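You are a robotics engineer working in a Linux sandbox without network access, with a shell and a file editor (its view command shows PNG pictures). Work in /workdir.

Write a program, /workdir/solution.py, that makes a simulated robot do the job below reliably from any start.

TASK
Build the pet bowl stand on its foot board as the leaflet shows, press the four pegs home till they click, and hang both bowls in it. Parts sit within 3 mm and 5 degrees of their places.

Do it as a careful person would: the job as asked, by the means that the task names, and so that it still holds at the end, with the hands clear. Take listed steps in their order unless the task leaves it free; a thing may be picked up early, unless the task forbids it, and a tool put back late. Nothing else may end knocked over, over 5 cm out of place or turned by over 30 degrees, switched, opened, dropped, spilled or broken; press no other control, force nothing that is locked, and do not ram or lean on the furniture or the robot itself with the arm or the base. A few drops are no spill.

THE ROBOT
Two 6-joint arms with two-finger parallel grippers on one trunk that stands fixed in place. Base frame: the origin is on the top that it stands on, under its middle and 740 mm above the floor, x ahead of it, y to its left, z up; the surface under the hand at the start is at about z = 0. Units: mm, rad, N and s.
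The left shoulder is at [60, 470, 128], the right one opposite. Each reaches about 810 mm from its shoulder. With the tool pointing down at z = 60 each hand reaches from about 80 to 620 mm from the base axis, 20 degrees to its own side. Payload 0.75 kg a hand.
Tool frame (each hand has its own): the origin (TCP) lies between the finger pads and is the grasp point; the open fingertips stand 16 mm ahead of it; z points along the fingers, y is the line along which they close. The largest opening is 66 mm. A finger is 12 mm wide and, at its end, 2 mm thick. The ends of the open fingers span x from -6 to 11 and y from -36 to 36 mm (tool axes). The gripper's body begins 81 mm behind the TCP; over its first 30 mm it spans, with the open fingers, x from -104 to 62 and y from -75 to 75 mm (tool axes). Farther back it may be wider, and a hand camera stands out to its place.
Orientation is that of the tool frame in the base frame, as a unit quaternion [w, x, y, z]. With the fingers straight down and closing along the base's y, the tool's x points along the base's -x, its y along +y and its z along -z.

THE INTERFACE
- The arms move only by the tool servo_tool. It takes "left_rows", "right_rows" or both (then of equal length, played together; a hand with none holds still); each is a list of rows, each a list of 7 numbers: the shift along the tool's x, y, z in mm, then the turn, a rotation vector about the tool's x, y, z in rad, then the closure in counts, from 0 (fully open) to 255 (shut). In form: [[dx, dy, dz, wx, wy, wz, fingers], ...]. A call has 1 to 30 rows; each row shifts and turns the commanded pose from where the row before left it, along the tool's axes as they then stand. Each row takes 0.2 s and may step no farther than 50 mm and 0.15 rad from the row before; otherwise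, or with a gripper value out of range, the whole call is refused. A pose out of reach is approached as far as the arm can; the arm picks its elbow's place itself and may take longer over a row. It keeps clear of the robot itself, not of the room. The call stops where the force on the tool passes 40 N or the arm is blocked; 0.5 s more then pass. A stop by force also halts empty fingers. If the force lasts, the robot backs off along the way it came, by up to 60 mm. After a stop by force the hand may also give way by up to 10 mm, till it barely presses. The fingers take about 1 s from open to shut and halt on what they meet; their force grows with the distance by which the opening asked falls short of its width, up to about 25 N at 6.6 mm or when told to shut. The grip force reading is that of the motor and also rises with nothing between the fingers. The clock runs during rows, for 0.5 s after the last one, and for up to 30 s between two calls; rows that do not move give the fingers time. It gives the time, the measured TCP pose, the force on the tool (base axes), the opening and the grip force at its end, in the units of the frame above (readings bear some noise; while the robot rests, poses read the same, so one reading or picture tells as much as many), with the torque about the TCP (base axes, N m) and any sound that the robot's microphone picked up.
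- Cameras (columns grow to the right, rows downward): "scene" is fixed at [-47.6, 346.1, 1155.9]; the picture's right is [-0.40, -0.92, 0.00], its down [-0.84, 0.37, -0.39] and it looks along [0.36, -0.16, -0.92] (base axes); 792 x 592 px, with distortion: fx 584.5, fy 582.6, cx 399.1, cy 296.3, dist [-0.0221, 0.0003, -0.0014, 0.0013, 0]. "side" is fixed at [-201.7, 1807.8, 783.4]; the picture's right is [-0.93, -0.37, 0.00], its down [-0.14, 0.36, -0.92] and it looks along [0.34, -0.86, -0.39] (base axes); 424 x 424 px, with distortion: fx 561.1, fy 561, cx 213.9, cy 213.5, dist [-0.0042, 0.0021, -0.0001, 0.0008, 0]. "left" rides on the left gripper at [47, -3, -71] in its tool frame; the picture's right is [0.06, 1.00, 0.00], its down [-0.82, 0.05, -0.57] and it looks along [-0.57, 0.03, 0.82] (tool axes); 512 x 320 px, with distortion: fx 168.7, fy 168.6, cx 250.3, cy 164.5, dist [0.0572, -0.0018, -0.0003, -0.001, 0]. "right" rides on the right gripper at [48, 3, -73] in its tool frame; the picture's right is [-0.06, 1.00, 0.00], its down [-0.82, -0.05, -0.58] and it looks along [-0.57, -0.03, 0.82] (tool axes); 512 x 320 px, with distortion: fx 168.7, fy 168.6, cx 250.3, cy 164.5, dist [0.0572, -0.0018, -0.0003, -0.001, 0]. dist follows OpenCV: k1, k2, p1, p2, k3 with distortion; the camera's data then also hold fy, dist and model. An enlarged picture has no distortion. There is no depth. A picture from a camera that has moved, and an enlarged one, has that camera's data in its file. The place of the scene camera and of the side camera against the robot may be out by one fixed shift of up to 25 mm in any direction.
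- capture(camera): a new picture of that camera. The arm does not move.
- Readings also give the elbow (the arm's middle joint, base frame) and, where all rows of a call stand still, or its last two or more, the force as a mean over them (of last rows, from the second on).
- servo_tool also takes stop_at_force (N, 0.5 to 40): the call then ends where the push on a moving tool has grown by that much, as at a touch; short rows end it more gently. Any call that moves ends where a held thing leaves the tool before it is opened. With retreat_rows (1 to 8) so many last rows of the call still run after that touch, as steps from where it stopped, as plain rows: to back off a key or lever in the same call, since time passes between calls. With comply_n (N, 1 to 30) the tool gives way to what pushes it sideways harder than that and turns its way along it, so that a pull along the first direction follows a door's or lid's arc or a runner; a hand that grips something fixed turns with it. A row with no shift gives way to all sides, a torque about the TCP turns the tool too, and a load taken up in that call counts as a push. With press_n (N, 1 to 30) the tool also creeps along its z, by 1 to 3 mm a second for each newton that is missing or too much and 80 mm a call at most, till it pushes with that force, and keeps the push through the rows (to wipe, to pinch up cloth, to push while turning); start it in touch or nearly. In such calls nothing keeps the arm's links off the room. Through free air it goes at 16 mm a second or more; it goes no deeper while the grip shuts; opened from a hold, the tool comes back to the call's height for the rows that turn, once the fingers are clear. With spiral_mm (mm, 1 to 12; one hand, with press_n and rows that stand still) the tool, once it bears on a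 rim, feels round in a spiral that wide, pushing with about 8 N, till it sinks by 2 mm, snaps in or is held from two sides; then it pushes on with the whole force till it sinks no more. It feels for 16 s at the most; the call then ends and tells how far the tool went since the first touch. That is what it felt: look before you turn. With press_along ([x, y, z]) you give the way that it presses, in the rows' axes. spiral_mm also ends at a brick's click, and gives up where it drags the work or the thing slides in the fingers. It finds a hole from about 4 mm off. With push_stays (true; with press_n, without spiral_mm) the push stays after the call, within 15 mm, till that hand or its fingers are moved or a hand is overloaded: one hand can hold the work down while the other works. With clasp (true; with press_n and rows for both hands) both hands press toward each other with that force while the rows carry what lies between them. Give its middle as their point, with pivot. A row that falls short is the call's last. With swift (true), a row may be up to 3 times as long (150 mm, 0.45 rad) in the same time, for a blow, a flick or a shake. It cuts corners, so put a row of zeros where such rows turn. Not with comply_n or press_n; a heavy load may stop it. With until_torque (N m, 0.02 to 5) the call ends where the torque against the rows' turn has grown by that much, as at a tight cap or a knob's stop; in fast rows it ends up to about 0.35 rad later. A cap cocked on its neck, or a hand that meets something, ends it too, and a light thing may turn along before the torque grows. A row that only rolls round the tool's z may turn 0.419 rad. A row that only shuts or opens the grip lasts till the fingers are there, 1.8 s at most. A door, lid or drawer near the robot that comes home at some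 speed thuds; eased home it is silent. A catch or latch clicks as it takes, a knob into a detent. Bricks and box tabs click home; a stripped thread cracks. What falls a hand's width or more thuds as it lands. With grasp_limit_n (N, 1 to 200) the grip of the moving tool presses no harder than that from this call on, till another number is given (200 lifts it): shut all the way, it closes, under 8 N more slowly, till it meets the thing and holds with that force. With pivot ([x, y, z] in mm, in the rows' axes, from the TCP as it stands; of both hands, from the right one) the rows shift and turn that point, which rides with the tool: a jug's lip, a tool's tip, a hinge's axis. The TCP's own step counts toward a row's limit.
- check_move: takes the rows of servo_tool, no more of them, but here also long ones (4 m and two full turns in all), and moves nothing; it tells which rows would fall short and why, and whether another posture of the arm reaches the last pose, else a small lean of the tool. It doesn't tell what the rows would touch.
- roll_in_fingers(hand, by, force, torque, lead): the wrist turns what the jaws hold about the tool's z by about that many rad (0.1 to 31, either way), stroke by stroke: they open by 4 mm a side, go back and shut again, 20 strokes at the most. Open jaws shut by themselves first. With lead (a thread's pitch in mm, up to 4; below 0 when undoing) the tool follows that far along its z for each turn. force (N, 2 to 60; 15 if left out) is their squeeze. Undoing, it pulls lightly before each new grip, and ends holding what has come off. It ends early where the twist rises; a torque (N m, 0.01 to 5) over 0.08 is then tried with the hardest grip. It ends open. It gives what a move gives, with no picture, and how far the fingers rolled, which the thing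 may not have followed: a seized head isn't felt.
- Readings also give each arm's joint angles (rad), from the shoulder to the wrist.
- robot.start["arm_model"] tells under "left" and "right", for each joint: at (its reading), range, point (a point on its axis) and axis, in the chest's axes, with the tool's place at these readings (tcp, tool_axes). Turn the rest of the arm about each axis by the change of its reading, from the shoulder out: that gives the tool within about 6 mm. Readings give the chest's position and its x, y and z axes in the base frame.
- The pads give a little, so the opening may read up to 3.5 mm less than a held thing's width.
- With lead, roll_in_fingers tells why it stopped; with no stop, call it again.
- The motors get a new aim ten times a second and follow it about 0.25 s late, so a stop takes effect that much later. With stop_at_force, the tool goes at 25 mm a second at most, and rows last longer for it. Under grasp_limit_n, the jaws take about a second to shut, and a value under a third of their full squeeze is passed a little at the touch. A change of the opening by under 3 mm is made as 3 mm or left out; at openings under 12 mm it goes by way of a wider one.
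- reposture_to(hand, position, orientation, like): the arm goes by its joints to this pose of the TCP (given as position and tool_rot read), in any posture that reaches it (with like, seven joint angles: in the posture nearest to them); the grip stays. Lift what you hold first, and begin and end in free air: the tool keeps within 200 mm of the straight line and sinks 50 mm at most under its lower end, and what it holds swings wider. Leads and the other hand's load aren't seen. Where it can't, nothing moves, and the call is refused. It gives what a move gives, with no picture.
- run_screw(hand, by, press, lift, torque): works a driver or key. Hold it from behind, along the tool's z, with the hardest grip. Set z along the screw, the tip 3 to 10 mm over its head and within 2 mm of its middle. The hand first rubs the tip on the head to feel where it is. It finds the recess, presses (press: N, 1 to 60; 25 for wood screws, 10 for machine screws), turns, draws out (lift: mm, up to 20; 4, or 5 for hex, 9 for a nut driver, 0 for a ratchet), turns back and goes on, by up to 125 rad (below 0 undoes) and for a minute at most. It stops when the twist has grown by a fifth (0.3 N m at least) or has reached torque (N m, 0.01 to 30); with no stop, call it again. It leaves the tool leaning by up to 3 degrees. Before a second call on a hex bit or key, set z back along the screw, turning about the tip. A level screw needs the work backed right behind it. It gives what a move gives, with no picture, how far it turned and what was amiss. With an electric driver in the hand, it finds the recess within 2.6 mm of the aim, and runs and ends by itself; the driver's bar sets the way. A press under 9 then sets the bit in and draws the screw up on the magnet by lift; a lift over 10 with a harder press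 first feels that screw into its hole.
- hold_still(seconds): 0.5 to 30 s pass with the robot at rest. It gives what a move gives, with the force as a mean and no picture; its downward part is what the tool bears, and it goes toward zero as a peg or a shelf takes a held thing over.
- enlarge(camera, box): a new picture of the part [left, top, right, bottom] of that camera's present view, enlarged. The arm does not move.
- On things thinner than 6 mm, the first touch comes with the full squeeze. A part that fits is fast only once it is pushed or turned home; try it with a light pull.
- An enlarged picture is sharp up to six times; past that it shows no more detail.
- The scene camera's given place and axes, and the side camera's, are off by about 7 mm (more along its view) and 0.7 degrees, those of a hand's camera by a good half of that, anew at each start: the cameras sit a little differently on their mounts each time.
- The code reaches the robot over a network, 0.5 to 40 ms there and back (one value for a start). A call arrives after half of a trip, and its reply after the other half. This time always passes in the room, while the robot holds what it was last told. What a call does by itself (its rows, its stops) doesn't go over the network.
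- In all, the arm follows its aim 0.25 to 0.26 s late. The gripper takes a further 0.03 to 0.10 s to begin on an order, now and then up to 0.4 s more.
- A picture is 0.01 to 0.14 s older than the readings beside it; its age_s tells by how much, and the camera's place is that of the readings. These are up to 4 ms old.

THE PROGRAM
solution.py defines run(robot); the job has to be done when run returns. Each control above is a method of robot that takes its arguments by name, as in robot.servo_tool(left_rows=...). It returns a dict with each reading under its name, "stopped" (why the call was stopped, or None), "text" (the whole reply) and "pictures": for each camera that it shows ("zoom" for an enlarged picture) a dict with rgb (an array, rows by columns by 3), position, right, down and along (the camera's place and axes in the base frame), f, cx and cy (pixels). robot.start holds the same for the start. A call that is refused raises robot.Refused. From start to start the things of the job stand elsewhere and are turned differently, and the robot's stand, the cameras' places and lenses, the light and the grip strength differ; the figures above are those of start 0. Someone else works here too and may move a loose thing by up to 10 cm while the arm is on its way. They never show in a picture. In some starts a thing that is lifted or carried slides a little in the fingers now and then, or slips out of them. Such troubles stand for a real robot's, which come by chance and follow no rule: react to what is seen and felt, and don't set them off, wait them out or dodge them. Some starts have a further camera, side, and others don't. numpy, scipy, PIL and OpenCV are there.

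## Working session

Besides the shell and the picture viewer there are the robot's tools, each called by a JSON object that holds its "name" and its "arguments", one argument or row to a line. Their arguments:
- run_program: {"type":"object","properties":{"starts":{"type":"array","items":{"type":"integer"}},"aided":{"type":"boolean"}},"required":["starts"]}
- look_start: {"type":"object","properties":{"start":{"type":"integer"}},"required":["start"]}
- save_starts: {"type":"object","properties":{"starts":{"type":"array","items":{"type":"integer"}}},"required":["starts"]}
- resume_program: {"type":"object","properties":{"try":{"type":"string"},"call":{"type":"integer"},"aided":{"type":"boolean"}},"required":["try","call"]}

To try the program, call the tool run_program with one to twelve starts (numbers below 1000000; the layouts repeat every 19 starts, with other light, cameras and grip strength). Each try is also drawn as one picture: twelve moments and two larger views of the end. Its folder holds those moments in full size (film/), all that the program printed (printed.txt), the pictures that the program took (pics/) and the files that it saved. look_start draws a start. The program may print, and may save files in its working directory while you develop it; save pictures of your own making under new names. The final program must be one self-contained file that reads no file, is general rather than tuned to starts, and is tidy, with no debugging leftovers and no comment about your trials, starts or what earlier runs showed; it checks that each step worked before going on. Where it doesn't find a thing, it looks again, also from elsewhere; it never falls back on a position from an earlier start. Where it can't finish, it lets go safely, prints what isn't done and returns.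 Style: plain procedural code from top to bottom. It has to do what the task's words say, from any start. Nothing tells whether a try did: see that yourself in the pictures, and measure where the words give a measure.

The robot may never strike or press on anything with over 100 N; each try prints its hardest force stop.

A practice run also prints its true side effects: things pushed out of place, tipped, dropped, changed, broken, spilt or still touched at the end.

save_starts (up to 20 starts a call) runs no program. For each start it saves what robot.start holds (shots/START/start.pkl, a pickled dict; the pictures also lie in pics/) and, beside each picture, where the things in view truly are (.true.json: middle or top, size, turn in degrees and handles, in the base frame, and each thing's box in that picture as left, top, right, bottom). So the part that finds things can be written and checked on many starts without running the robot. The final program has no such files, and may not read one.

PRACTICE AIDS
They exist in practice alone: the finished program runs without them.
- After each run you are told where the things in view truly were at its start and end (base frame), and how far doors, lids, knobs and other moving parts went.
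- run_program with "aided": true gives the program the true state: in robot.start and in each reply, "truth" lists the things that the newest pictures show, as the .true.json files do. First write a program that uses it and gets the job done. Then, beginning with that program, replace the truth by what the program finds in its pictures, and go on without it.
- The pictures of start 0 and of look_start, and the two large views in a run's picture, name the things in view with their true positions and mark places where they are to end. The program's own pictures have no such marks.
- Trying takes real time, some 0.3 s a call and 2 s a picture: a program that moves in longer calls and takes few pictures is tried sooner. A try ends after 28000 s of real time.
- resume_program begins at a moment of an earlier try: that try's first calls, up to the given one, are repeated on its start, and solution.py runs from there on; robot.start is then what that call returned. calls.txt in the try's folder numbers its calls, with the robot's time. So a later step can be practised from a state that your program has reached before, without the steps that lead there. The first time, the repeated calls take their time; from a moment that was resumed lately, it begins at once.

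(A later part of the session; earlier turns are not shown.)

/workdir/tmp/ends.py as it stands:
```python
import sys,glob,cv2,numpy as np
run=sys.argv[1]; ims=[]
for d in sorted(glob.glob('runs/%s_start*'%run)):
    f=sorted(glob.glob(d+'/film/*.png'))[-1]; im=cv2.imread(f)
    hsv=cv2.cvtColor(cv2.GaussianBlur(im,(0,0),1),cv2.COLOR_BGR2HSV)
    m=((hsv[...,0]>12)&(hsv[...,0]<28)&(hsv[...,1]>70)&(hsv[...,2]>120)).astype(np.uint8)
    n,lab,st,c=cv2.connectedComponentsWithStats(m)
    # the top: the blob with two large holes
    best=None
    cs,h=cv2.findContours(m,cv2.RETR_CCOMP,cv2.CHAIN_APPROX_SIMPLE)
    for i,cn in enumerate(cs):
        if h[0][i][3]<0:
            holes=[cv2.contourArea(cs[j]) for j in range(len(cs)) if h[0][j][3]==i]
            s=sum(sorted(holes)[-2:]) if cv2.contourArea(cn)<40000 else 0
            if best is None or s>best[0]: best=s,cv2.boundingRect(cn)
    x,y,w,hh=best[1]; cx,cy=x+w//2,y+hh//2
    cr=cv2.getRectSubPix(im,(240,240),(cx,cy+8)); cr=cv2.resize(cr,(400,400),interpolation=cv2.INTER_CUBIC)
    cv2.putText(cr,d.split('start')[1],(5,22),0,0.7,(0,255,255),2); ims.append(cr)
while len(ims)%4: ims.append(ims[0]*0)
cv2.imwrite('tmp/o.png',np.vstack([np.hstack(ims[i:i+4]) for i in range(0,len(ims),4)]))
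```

```bash
cd /workdir && sed -n 2349,2385p solution.py; sed -n 2425,2480p solution.py; for d in runs/052_start*; do echo $d $(cat $d/printed.txt | head -3 | cut -c1-100) $(ls $d/pics | wc -l); done
```

```text
def press(hand, name, index):
    """Presses straight down on the highest foot of a part with shut fingertips, harder each time, till it is home; tells which hand did it."""
    kind, end = kind_of(name), proud(name, index).argmax()
    x, y, z = feet_of(kind)[end]
    point = np.array((10, -10, -z) if kind == 'leg' else (x - 20 * np.sign(x) * ('rail' in kind), y, -z))
    aimed = apply(locate(name), point)
    ready = poise(hand, name, index, aimed)
    if not ready:
        return hand
    hand, T, tip = ready
    goal = lambda height: pose(apply(locate(name), point) - aimed + EZ * height) @ T
    if not slide(hand, goal(6), 0.15):
        see_fit(name, index, [(hand, 1)])
        settle(hand, goal(3), tip, (1.0, 1.5, 3, 10))
        for force in () if dip(hand, tip, 4) else PUSHES[kind]:
            if bear_down(hand, goal(-proud(name, index)[end]), tip, force) or state['clicks']:
                break
    return lift_off(hand)


def needed_push(name, index):
    """The level push that the top or a bowl needs most: which feet it is to move, and how far along the seat's axes."""
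    modes = [(slice(0, 4), EX), (slice(0, 2), EY), (slice(2, 4), EY)] if name == 'top' else [(slice(None), EX + EY)]
    return max(((feet, -misfit(name, index)[feet].mean(0) * axes) for feet, axes in modes), key=lambda mode: np.linalg.norm(mode[1]))


def centre(hand, name, index):
    """Nudges the top or a bowl toward its place with shut fingertips, from inside its round, looking after each nudge; tells which hand did it."""
    kind, (feet, push) = kind_of(name), needed_push(name, index)
    along = unit(push)
    middle, radius, slope = ((70 * np.sign(feet_of(kind)[feet, 0].mean() + along[0]), 0, 7), 56.5, 0) if kind == 'top' else (20.5 * EZ, 53.3, 0.2)
    wall = [middle + (radius + slope * z) * rot(EZ * a) @ along + EZ * z for a in np.arange(-0.5, 0.5, 0.015) for z in range(-13, 1)]
    way, short = unit(seat_pose(index)[:3, :3] @ along * [1, 1, 0]), lambda: -misfit(name, index)[feet].mean(0) @ along
    ready = poise(hand, name, index, apply(locate(name), middle + 35 * along))
    if not ready:
        return hand
    hand, T, tip = ready
def astray(name, index):
    """Tells if a part lies beside its seat or on it, has sunk past it or is turned the wrong way.

    A rail whose tenon has gone down beside its slot shows by spreading the frame."""
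    kind, high = kind_of(name), proud(name, index)
    if 'rail' in kind and misfit(name, index)[:, 0] @ (1, -1) > 2.4:
        return True
    if 'twins' in SHAPES[kind] and any(settle_twin(take_picture(c, corners_of(name, 5), 4), name) for c in ('scene', *SIDE)):
        return True
    off = np.abs(misfit(name, index)[:, :2]).max(0) - 0.2 * high.max()
    return (off > LEEWAY[kind]).any() or high.max() > max(SEATS[index]['depth'] - 3, 4) or high.mean() < -4


def make_sure(hand, name, index):
    """Checks a part that has been let go in its seat, and presses or nudges it home; tells what is wrong, if anything.

    Before a part counts as astray, it is looked at from another side."""
    kind, doubted, presses = kind_of(name), False, 0
    for attempt in range(8 if kind in CENTRED else 5):
        seen = inspect(hand, name, index)
        if not seen or astray(name, index):
            if doubted:
                things[name]['lost'] = not seen
                return 'not in its seat'
            doubted = True
            watch(hand, name, index, arm_bodies(OTHER[hand]), True)
            shaken(hand, index, 3)
        elif kind == 'peg' or (kind in PUSHES and proud(name, index).max() > min(2.6, 1.5 + (kind == 'bowl') + 0.5 * presses)):
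            hand, presses = press(hand, name, index), presses + 1
            if kind == 'peg' and state['clicks']:
                return None
        elif kind in CENTRED and np.linalg.norm(needed_push(name, index)[1]) > CENTRED[kind] * (1 + 0.1 * attempt):
            hand = centre(hand, name, index)
        else:
            return None
    return 'does not go home'


def book(hand, name, index):
    """Counts a part as built in, once it is surely home; else tells what is wrong."""
    trouble = make_sure(hand, name, index)
    if trouble:
        rehang(name, None, 0)
    else:
        state['seated'][index] = name
        reseat(index)
    return trouble


def place(step):
    hand, index, name = step['hand'], step['seat'], held(step['hand'])
    kind, depth = kind_of(name), SEATS[index]['depth']
    state['clicks'] = 0
    turn_frame(name, step['turn'])
    withdraw(RESTING, [OTHER[hand]])
    trouble = travel(hand, solve(hand, over_seat(name, index, depth + 30), None, 0.03))
runs/052_start316 The stand is built and both bowls hang in it. 1240
runs/052_start317 The stand is built and both bowls hang in it. 1192
runs/052_start318 The stand is built and both bowls hang in it. 1166
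runs/052_start319 The stand is built and both bowls hang in it. 1154
runs/052_start320 The stand is built and both bowls hang in it. 1188
runs/052_start321 The stand is built and both bowls hang in it. 1062
runs/052_start322 The stand is built and both bowls hang in it. 1248
runs/052_start323 The stand is built and both bowls hang in it. 1044
runs/052_start324 The stand is built and both bowls hang in it. 1136
runs/052_start325 The stand is built and both bowls hang in it. 1156
runs/052_start326 The stand is built and both bowls hang in it. 1128
runs/052_start327 The stand is built and both bowls hang in it. 1172
```

{"name": "run_program", "arguments": {
  "starts": [328,329,330,331,332,333,334]
}}

```text
start 328: the program ran to its end; ended at 1221 s after 1161 calls; force stops 0; side effects: none; picture: runs/053_start328/film.png
truly, at the start (base frame, mm): foot board middle [331.0, 104.0, 12.0], turned -88.0 degrees; stand leg middle [166.0, -271.0, 15.0], turned -156.0 degrees; stand leg middle [285.0, -354.0, 15.0], turned -145.0 degrees; stand leg middle [376.0, -321.0, 15.0], turned -172.0 degrees; stand leg middle [431.0, -334.0, 15.0], turned -177.0 degrees; long rail middle [455.0, 105.0, 14.0], turned -90.0 degrees; end rail middle [177.0, 212.0, 14.0], turned -86.0 degrees; long rail middle [500.0, 104.0, 14.0], turned -88.0 degrees; end rail middle [460.0, 596.0, 14.0], turned 6.0 degrees; narrow cross rail middle [638.0, -230.0, 10.0], turned 75.0 degrees; two-hole stand top middle [441.0, 423.0, 7.0], turned 0.0 degrees; steel pet bowl middle [283.0, -164.0, 20.0], turned -92.0 degrees; steel pet bowl middle [448.0, -174.0, 20.0], turned -93.0 degrees; dark peg middle [544.0, 183.0, 25.0], turned -87.0 degrees; dark peg middle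 [506.0, -67.0, 7.0], turned 94.0 degrees; dark peg middle [486.0, 283.0, 7.0], turned 41.0 degrees
truly, at the end (base frame, mm): foot board middle [331.0, 104.0, 12.0], turned -88.0 degrees; stand leg middle [392.0, 252.0, 61.0], turned -178.0 degrees; stand leg middle [260.0, 247.0, 61.0], turned -88.0 degrees; stand leg middle [403.0, -38.0, 61.0], turned 92.0 degrees; stand leg middle [271.0, -43.0, 61.0], turned 2.0 degrees; long rail middle [265.0, 101.0, 100.0], turned -88.0 degrees; end rail middle [337.0, -41.0, 100.0], turned 2.0 degrees; long rail middle [398.0, 107.0, 100.0], turned 92.0 degrees; end rail middle [326.0, 249.0, 100.0], turned 2.0 degrees; narrow cross rail middle [332.0, 104.0, 104.0], turned -178.0 degrees; two-hole stand top middle [332.0, 104.0, 121.0], turned 92.0 degrees; steel pet bowl middle [334.0, 33.0, 111.0], turned -73.0 degrees; steel pet bowl middle [329.0, 174.0, 111.0], turned -142.0 degrees; dark peg middle [392.0, 252.0, 119.0], turned 20.0 degrees; dark peg middle [403.0, -38.0, 119.0], turned -153.0 degrees; dark peg middle [260.0, 247.0, 119.0], turned -159.0 degrees
The stand is built and both bowls hang in it.

start 329: the program ran to its end; ended at 1164 s after 1133 calls; force stops 0; side effects: none; picture: runs/053_start329/film.png
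truly, at the start (base frame, mm): foot board middle [262.0, 124.0, 12.0], turned 93.0 degrees; stand leg middle [137.0, -301.0, 15.0], turned 179.0 degrees; stand leg middle [235.0, -297.0, 15.0], turned 157.0 degrees; stand leg middle [341.0, -330.0, 15.0], turned -155.0 degrees; stand leg middle [432.0, -332.0, 15.0], turned -148.0 degrees; long rail middle [431.0, 137.0, 14.0], turned -78.0 degrees; end rail middle [476.0, 543.0, 14.0], turned 6.0 degrees; long rail middle [511.0, 74.0, 14.0], turned -89.0 degrees; end rail middle [308.0, 602.0, 14.0], turned 10.0 degrees; narrow cross rail middle [632.0, -251.0, 10.0], turned 71.0 degrees; two-hole stand top middle [395.0, 400.0, 7.0], turned 0.0 degrees; steel pet bowl middle [214.0, -157.0, 20.0], turned -89.0 degrees; steel pet bowl middle [401.0, -177.0, 20.0], turned -89.0 degrees; dark peg middle [556.0, -108.0, 7.0], turned 39.0 degrees; dark peg middle [537.0, 287.0, 7.0], turned 51.0 degrees; dark peg middle [418.0, -57.0, 7.0], turned 70.0 degrees
truly, at the end (base frame, mm): foot board middle [262.0, 125.0, 12.0], turned 93.0 degrees; stand leg middle [203.0, -23.0, 60.0], turned 3.0 degrees; stand leg middle [320.0, 274.0, 60.0], turned -177.0 degrees; stand leg middle [188.0, 267.0, 60.0], turned -87.0 degrees; stand leg middle [335.0, -16.0, 60.0], turned 93.0 degrees; long rail middle [196.0, 122.0, 100.0], turned -87.0 degrees; end rail middle [254.0, 270.0, 100.0], turned 3.0 degrees; long rail middle [328.0, 129.0, 100.0], turned 93.0 degrees; end rail middle [269.0, -19.0, 100.0], turned -177.0 degrees; narrow cross rail middle [262.0, 125.0, 104.0], turned -177.0 degrees; two-hole stand top middle [262.0, 126.0, 121.0], turned 93.0 degrees; steel pet bowl middle [258.0, 196.0, 111.0], turned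 173.0 degrees; steel pet bowl middle [265.0, 55.0, 111.0], turned -117.0 degrees; dark peg middle [335.0, -16.0, 119.0], turned -66.0 degrees; dark peg middle [188.0, 267.0, 119.0], turned -121.0 degrees; dark peg middle [319.0, 274.0, 119.0], turned 175.0 degrees
The stand is built and both bowls hang in it.

start 330: the program ran to its end; ended at 1175 s after 1098 calls; force stops 0; side effects: none; picture: runs/053_start330/film.png
truly, at the start (base frame, mm): foot board middle [158.0, 231.0, 12.0], turned 31.0 degrees; stand leg middle [134.0, -141.0, 15.0], turned 178.0 degrees; stand leg middle [218.0, -193.0, 15.0], turned -154.0 degrees; stand leg middle [303.0, -206.0, 15.0], turned 173.0 degrees; stand leg middle [389.0, -120.0, 15.0], turned 177.0 degrees; long rail middle [457.0, 207.0, 14.0], turned -98.0 degrees; end rail middle [268.0, 645.0, 14.0], turned 156.0 degrees; long rail middle [386.0, 154.0, 14.0], turned -88.0 degrees; end rail middle [421.0, 628.0, 14.0], turned -1.0 degrees; narrow cross rail middle [340.0, -330.0, 10.0], turned -27.0 degrees; two-hole stand top middle [360.0, 508.0, 7.0], turned -2.0 degrees; steel pet bowl middle [259.0, -30.0, 20.0], turned -99.0 degrees; steel pet bowl middle [499.0, -65.0, 20.0], turned -96.0 degrees; dark peg middle [392.0, 363.0, 7.0], turned 76.0 degrees; dark peg middle [535.0, 61.0, 7.0], turned -76.0 degrees; dark peg middle [561.0, 406.0, 7.0], turned 41.0 degrees
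truly, at the end (base frame, mm): foot board middle [158.0, 231.0, 12.0], turned 31.0 degrees; stand leg middle [-1.0, 212.0, 61.0], turned -59.0 degrees; stand leg middle [316.0, 249.0, 61.0], turned 121.0 degrees; stand leg middle [67.0, 100.0, 61.0], turned 31.0 degrees; stand leg middle [248.0, 362.0, 61.0], turned -149.0 degrees; long rail middle [192.0, 174.0, 100.0], turned 31.0 degrees; end rail middle [282.0, 305.0, 100.0], turned 121.0 degrees; long rail middle [124.0, 287.0, 100.0], turned -149.0 degrees; end rail middle [33.0, 156.0, 100.0], turned -59.0 degrees; narrow cross rail middle [158.0, 231.0, 104.0], turned 121.0 degrees; two-hole stand top middle [158.0, 230.0, 121.0], turned -149.0 degrees; steel pet bowl middle [217.0, 266.0, 111.0], turned -156.0 degrees; steel pet bowl middle [98.0, 196.0, 111.0], turned 131.0 degrees; dark peg middle [316.0, 249.0, 119.0], turned -139.0 degrees; dark peg middle [0.0, 212.0, 119.0], turned 61.0 degrees; dark peg middle [67.0, 100.0, 119.0], turned -35.0 degrees
The stand is built and both bowls hang in it.

start 331: the program ran to its end; ended at 1248 s after 1137 calls; force stops 0; side effects: none; picture: runs/053_start331/film.png
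truly, at the start (base frame, mm): foot board middle [335.0, 217.0, 12.0], turned -87.0 degrees; stand leg middle [165.0, -91.0, 15.0], turned -151.0 degrees; stand leg middle [204.0, -242.0, 15.0], turned -136.0 degrees; stand leg middle [365.0, -243.0, 15.0], turned -147.0 degrees; stand leg middle [437.0, -210.0, 15.0], turned -169.0 degrees; long rail middle [139.0, 224.0, 14.0], turned -67.0 degrees; end rail middle [151.0, 637.0, 14.0], turned -6.0 degrees; long rail middle [505.0, 205.0, 14.0], turned -90.0 degrees; end rail middle [518.0, 702.0, 14.0], turned -27.0 degrees; narrow cross rail middle [566.0, -306.0, 10.0], turned 55.0 degrees; two-hole stand top middle [371.0, 513.0, 7.0], turned -3.0 degrees; steel pet bowl middle [369.0, -56.0, 20.0], turned -173.0 degrees; steel pet bowl middle [648.0, -115.0, 20.0], turned -74.0 degrees; dark peg middle [466.0, 116.0, 7.0], turned -2.0 degrees; dark peg middle [683.0, 479.0, 7.0], turned 18.0 degrees; dark peg middle [543.0, 26.0, 7.0], turned 15.0 degrees
truly, at the end (base frame, mm): foot board middle [335.0, 216.0, 12.0], turned -87.0 degrees; stand leg middle [394.0, 364.0, 60.0], turned -177.0 degrees; stand leg middle [275.0, 69.0, 60.0], turned 2.0 degrees; stand leg middle [407.0, 75.0, 60.0], turned 92.0 degrees; stand leg middle [262.0, 358.0, 60.0], turned -87.0 degrees; long rail middle [269.0, 214.0, 100.0], turned -88.0 degrees; end rail middle [329.0, 361.0, 100.0], turned -178.0 degrees; long rail middle [401.0, 219.0, 100.0], turned 92.0 degrees; end rail middle [341.0, 72.0, 100.0], turned 3.0 degrees; narrow cross rail middle [335.0, 216.0, 104.0], turned 3.0 degrees; two-hole stand top middle [335.0, 216.0, 121.0], turned -88.0 degrees; steel pet bowl middle [338.0, 146.0, 111.0], turned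 171.0 degrees; steel pet bowl middle [331.0, 285.0, 111.0], turned -174.0 degrees; dark peg middle [275.0, 69.0, 119.0], turned -153.0 degrees; dark peg middle [407.0, 75.0, 119.0], turned 104.0 degrees; dark peg middle [394.0, 364.0, 119.0], turned 34.0 degrees
The stand is built and both bowls hang in it.

start 332: the program ran to its end; ended at 1087 s after 1095 calls; force stops 0; side effects: none; picture: runs/053_start332/film.png
truly, at the start (base frame, mm): foot board middle [169.0, 216.0, 12.0], turned 15.0 degrees; stand leg middle [177.0, -307.0, 15.0], turned -151.0 degrees; stand leg middle [263.0, -301.0, 15.0], turned -170.0 degrees; stand leg middle [312.0, -254.0, 15.0], turned -170.0 degrees; stand leg middle [369.0, -286.0, 15.0], turned -178.0 degrees; long rail middle [407.0, 188.0, 14.0], turned -89.0 degrees; end rail middle [402.0, 565.0, 14.0], turned -175.0 degrees; long rail middle [448.0, 189.0, 14.0], turned -89.0 degrees; end rail middle [382.0, 646.0, 14.0], turned 146.0 degrees; narrow cross rail middle [515.0, -256.0, 10.0], turned 162.0 degrees; two-hole stand top middle [350.0, 448.0, 7.0], turned -1.0 degrees; steel pet bowl middle [171.0, -85.0, 20.0], turned -111.0 degrees; steel pet bowl middle [410.0, -116.0, 20.0], turned -89.0 degrees; dark peg middle [500.0, 253.0, 25.0], turned -93.0 degrees; dark peg middle [498.0, 209.0, 25.0], turned -93.0 degrees; dark peg middle [380.0, -7.0, 7.0], turned 144.0 degrees
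truly, at the end (base frame, mm): foot board middle [169.0, 216.0, 12.0], turned 15.0 degrees; stand leg middle [46.0, 115.0, 60.0], turned 15.0 degrees; stand leg middle [12.0, 243.0, 60.0], turned -75.0 degrees; stand leg middle [326.0, 189.0, 60.0], turned 105.0 degrees; stand leg middle [293.0, 316.0, 60.0], turned -165.0 degrees; long rail middle [186.0, 152.0, 100.0], turned 15.0 degrees; end rail middle [29.0, 179.0, 100.0], turned 105.0 degrees; long rail middle [152.0, 280.0, 100.0], turned -165.0 degrees; end rail middle [309.0, 252.0, 100.0], turned 105.0 degrees; narrow cross rail middle [169.0, 216.0, 104.0], turned -75.0 degrees; two-hole stand top middle [169.0, 215.0, 121.0], turned -165.0 degrees; steel pet bowl middle [237.0, 233.0, 111.0], turned -51.0 degrees; steel pet bowl middle [101.0, 197.0, 111.0], turned -60.0 degrees; dark peg middle [326.0, 189.0, 119.0], turned -167.0 degrees; dark peg middle [46.0, 115.0, 119.0], turned -47.0 degrees; dark peg middle [12.0, 243.0, 119.0], turned 142.0 degrees
The stand is built and both bowls hang in it.

start 333: the program ran to its end; ended at 1314 s after 1236 calls; force stops 0; side effects: none; picture: runs/053_start333/film.png
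truly, at the start (base frame, mm): foot board middle [318.0, 69.0, 12.0], turned -91.0 degrees; stand leg middle [256.0, -312.0, 15.0], turned -176.0 degrees; stand leg middle [318.0, -331.0, 15.0], turned -173.0 degrees; stand leg middle [370.0, -382.0, 15.0], turned -172.0 degrees; stand leg middle [379.0, -232.0, 15.0], turned -178.0 degrees; long rail middle [438.0, 102.0, 14.0], turned -87.0 degrees; end rail middle [350.0, 506.0, 14.0], turned -43.0 degrees; long rail middle [490.0, 47.0, 14.0], turned -89.0 degrees; end rail middle [522.0, 522.0, 14.0], turned -107.0 degrees; narrow cross rail middle [489.0, -207.0, 10.0], turned 60.0 degrees; two-hole stand top middle [347.0, 350.0, 7.0], turned -3.0 degrees; steel pet bowl middle [96.0, -171.0, 20.0], turned 163.0 degrees; steel pet bowl middle [624.0, -336.0, 20.0], turned 17.0 degrees; dark peg middle [538.0, 179.0, 7.0], turned -66.0 degrees; dark peg middle [559.0, 290.0, 7.0], turned -99.0 degrees; dark peg middle [525.0, 232.0, 7.0], turned 135.0 degrees
truly, at the end (base frame, mm): foot board middle [318.0, 69.0, 12.0], turned -91.0 degrees; stand leg middle [381.0, -78.0, 60.0], turned 89.0 degrees; stand leg middle [387.0, 212.0, 60.0], turned 179.0 degrees; stand leg middle [255.0, 215.0, 60.0], turned -91.0 degrees; stand leg middle [249.0, -75.0, 60.0], turned -1.0 degrees; long rail middle [384.0, 67.0, 100.0], turned 89.0 degrees; end rail middle [321.0, 213.0, 100.0], turned -1.0 degrees; long rail middle [252.0, 70.0, 100.0], turned -91.0 degrees; end rail middle [315.0, -76.0, 100.0], turned -1.0 degrees; narrow cross rail middle [318.0, 68.0, 104.0], turned 179.0 degrees; two-hole stand top middle [318.0, 69.0, 121.0], turned -91.0 degrees; steel pet bowl middle [319.0, 139.0, 111.0],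 turned -152.0 degrees; steel pet bowl middle [317.0, -1.0, 111.0], turned 49.0 degrees; dark peg middle [255.0, 215.0, 119.0], turned -84.0 degrees; dark peg middle [249.0, -75.0, 119.0], turned 147.0 degrees; dark peg middle [387.0, 212.0, 119.0], turned 63.0 degrees
The stand is built and both bowls hang in it.

start 334: the program ran to its end; ended at 1128 s after 1066 calls; force stops 0; side effects: none; picture: runs/053_start334/film.png
truly, at the start (base frame, mm): foot board middle [250.0, 32.0, 12.0], turned 174.0 degrees; stand leg middle [240.0, -459.0, 15.0], turned -157.0 degrees; stand leg middle [309.0, -452.0, 15.0], turned -161.0 degrees; stand leg middle [379.0, -444.0, 15.0], turned -174.0 degrees; stand leg middle [438.0, -458.0, 15.0], turned -172.0 degrees; long rail middle [456.0, 18.0, 14.0], turned -91.0 degrees; end rail middle [316.0, 434.0, 14.0], turned 173.0 degrees; long rail middle [501.0, 58.0, 14.0], turned -87.0 degrees; end rail middle [276.0, 513.0, 14.0], turned -16.0 degrees; narrow cross rail middle [564.0, -444.0, 10.0], turned -150.0 degrees; two-hole stand top middle [401.0, 297.0, 7.0], turned -1.0 degrees; steel pet bowl middle [194.0, -257.0, 20.0], turned 113.0 degrees; steel pet bowl middle [461.0, -269.0, 20.0], turned -85.0 degrees; dark peg middle [553.0, 77.0, 25.0], turned -89.0 degrees; dark peg middle [557.0, 165.0, 7.0], turned -3.0 degrees; dark peg middle [591.0, -258.0, 7.0], turned 127.0 degrees
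truly, at the end (base frame, mm): foot board middle [250.0, 32.0, 12.0], turned 174.0 degrees; stand leg middle [99.0, -19.0, 60.0], turned -6.0 degrees; stand leg middle [113.0, 112.0, 60.0], turned -96.0 degrees; stand leg middle [388.0, -49.0, 60.0], turned 84.0 degrees; stand leg middle [401.0, 82.0, 60.0], turned 174.0 degrees; long rail middle [243.0, -34.0, 100.0], turned -6.0 degrees; end rail middle [395.0, 17.0, 100.0], turned -96.0 degrees; long rail middle [257.0, 97.0, 100.0], turned 174.0 degrees; end rail middle [106.0, 47.0, 100.0], turned 84.0 degrees; narrow cross rail middle [250.0, 32.0, 104.0], turned -96.0 degrees; two-hole stand top middle [251.0, 31.0, 121.0], turned -6.0 degrees; steel pet bowl middle [181.0, 39.0, 111.0], turned -179.0 degrees; steel pet bowl middle [320.0, 25.0, 111.0], turned -92.0 degrees; dark peg middle [401.0, 82.0, 119.0], turned -34.0 degrees; dark peg middle [99.0, -19.0, 119.0], turned 20.0 degrees; dark peg middle [113.0, 112.0, 119.0], turned -57.0 degrees
The stand is built and both bowls hang in it.
```

```bash
cd /workdir; cmp solution.py tmp/final_2.py && cmp solution.py runs/053_start334/solution.py && echo same; python3 tmp/ends.py 053
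cat > tmp/offs3.py <<'E'
import numpy as np
ends={
328:"331 104 12 -88|L 392 252;L 260 247;L 403 -38;L 271 -43;R 265 101;E 337 -41;R 398 107;E 326 249;C 332 104;T 332 104;B 334 33;B 329 174",
329:"262 125 12 93|L 203 -23;L 320 274;L 188 267;L 335 -16;R 196 122;E 254 270;R 328 129;E 269 -19;C 262 125;T 262 126;B 258 196;B 265 55",
330:"158 231 12 31|L -1 212;L 316 249;L 67 100;L 248 362;R 192 174;E 282 305;R 124 287;E 33 156;C 158 231;T 158 230;B 217 266;B 98 196",
331:"335 216 12 -87.5|L 394 364;L 275 69;L 407 75;L 262 358;R 269 214;E 329 361;R 401 219;E 341 72;C 335 216;T 335 216;B 338 146;B 331 285",
332:"169 216 12 15|L 46 115;L 12 243;L 326 189;L 293 316;R 186 152;E 29 179;R 152 280;E 309 252;C 169 216;T 169 215;B 237 233;B 101 197",
333:"318 69 12 -91|L 381 -78;L 387 212;L 255 215;L 249 -75;R 384 67;E 321 213;R 252 70;E 315 -76;C 318 68;T 318 69;B 319 139;B 317 -1",
334:"250 32 12 174|L 99 -19;L 113 112;L 388 -49;L 401 82;R 243 -34;E 395 17;R 257 97;E 106 47;C 250 32;T 251 31;B 181 39;B 320 25"}
seat={'L':(145,66),'P':(145,66),'R':(0,66),'E':(145,0),'C':(0,0),'T':(0,0),'B':(70,0)}
for k,s in ends.items():
    b,rest=s.split('|'); x,y,z,a=map(float,b.split()); a=np.radians(a); R=np.array([[np.cos(a),np.sin(a)],[-np.sin(a),np.cos(a)]])
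    out=[]; top=None
    for it in rest.split(';'):
        n,*v=it.split(); p=R@(np.array(v[:2],float)-[x,y])
        if n=='T': top=p
        e=np.linalg.norm(np.abs(p)-seat[n]); 
        out.append('%s %.1f'%(n,e)+(' (top %.1f)'%np.linalg.norm(np.abs(p-top)-seat[n]) if n=='B' else ''))
    print(k,', '.join(out))
E
python3 tmp/offs3.py
```

```text
same
328 L 0.8, L 0.4, L 1.2, L 0.9, R 0.7, E 0.9, R 1.3, E 0.1, C 1.0, T 1.0, B 1.2 (top 1.1), B 0.4 (top 0.6)
329 L 0.7, L 0.8, L 0.8, L 0.6, R 0.5, E 0.5, R 0.6, E 1.0, C 0.0, T 1.0, B 1.1 (top 0.3), B 0.7 (top 1.3)
330 L 1.1, L 0.3, L 0.7, L 0.4, R 0.4, E 0.7, R 0.6, E 0.8, C 0.0, T 1.0, B 1.5 (top 1.0), B 1.1 (top 2.1)
331 L 0.7, L 0.8, L 1.0, L 0.7, R 0.9, E 0.4, R 0.1, E 0.9, C 0.0, T 0.0, B 0.1 (top 0.1), B 1.3 (top 1.3)
332 L 0.3, L 0.8, L 0.8, L 1.6, R 0.3, E 0.5, R 0.3, E 1.5, C 0.0, T 1.0, B 1.2 (top 0.4), B 1.0 (top 0.4)
333 L 1.0, L 1.0, L 0.5, L 0.5, R 0.8, E 1.1, R 0.2, E 0.5, C 1.0, T 0.0, B 0.2 (top 0.2), B 0.2 (top 0.2)
334 L 0.5, L 0.9, L 0.7, L 0.5, R 0.4, E 0.8, R 0.6, E 0.3, C 0.0, T 1.4, B 0.7 (top 0.8), B 0.5 (top 1.5)
```

View /workdir/runs/053_start331/film.png

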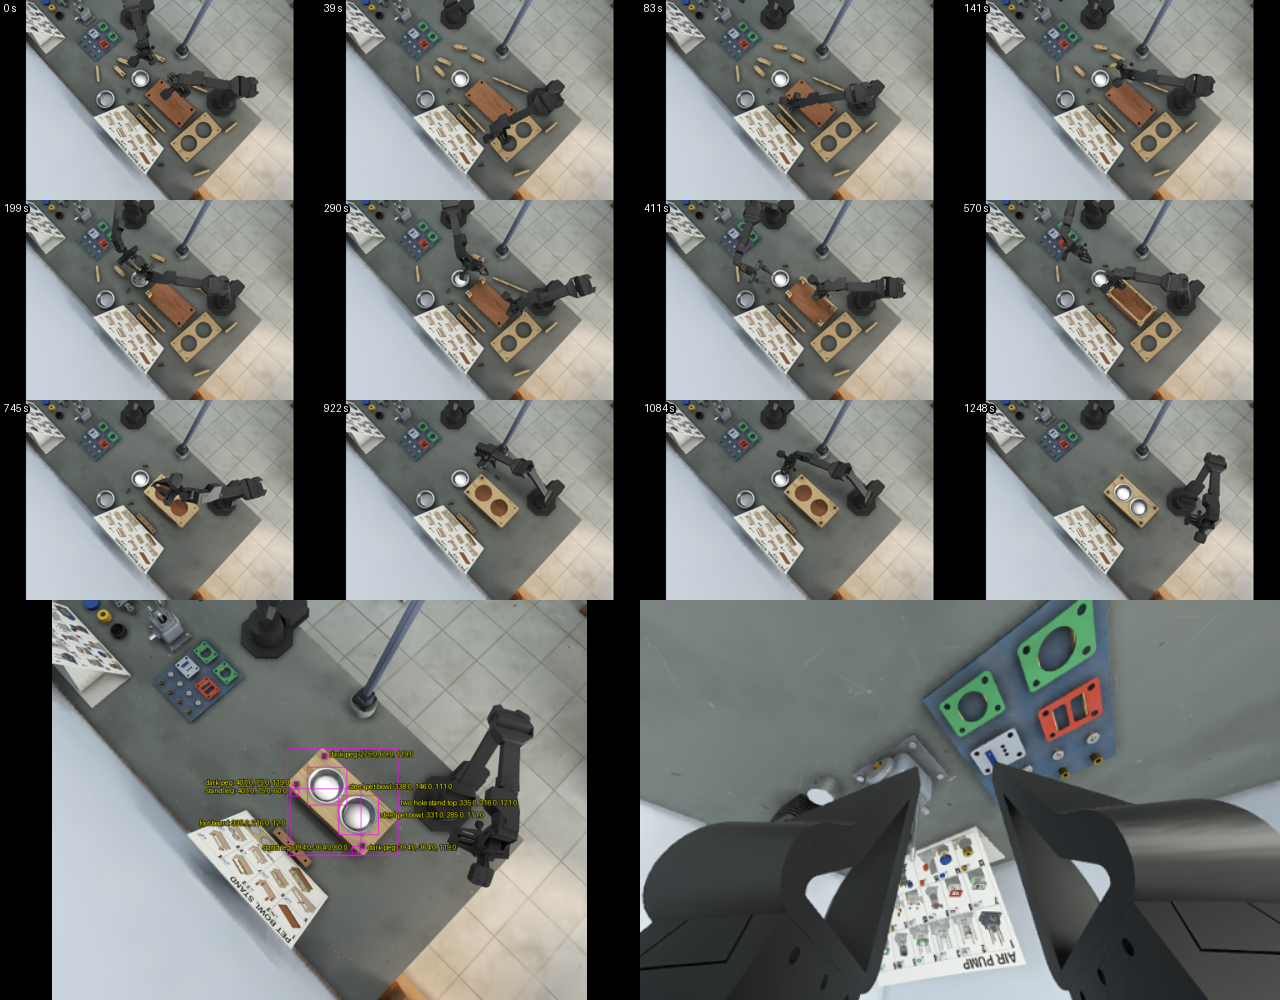

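View /workdir/tmp/o.png

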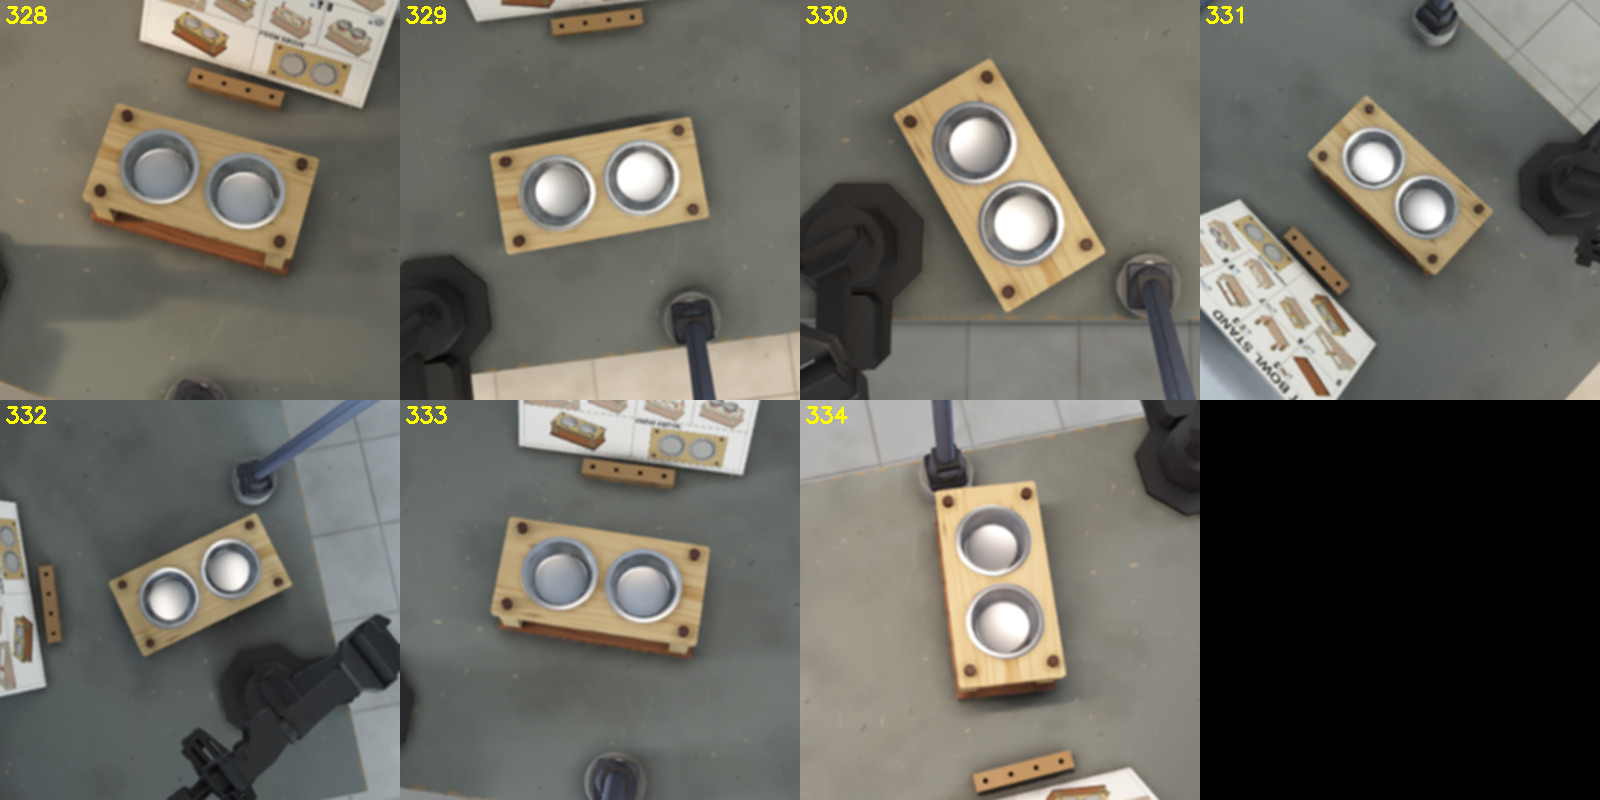

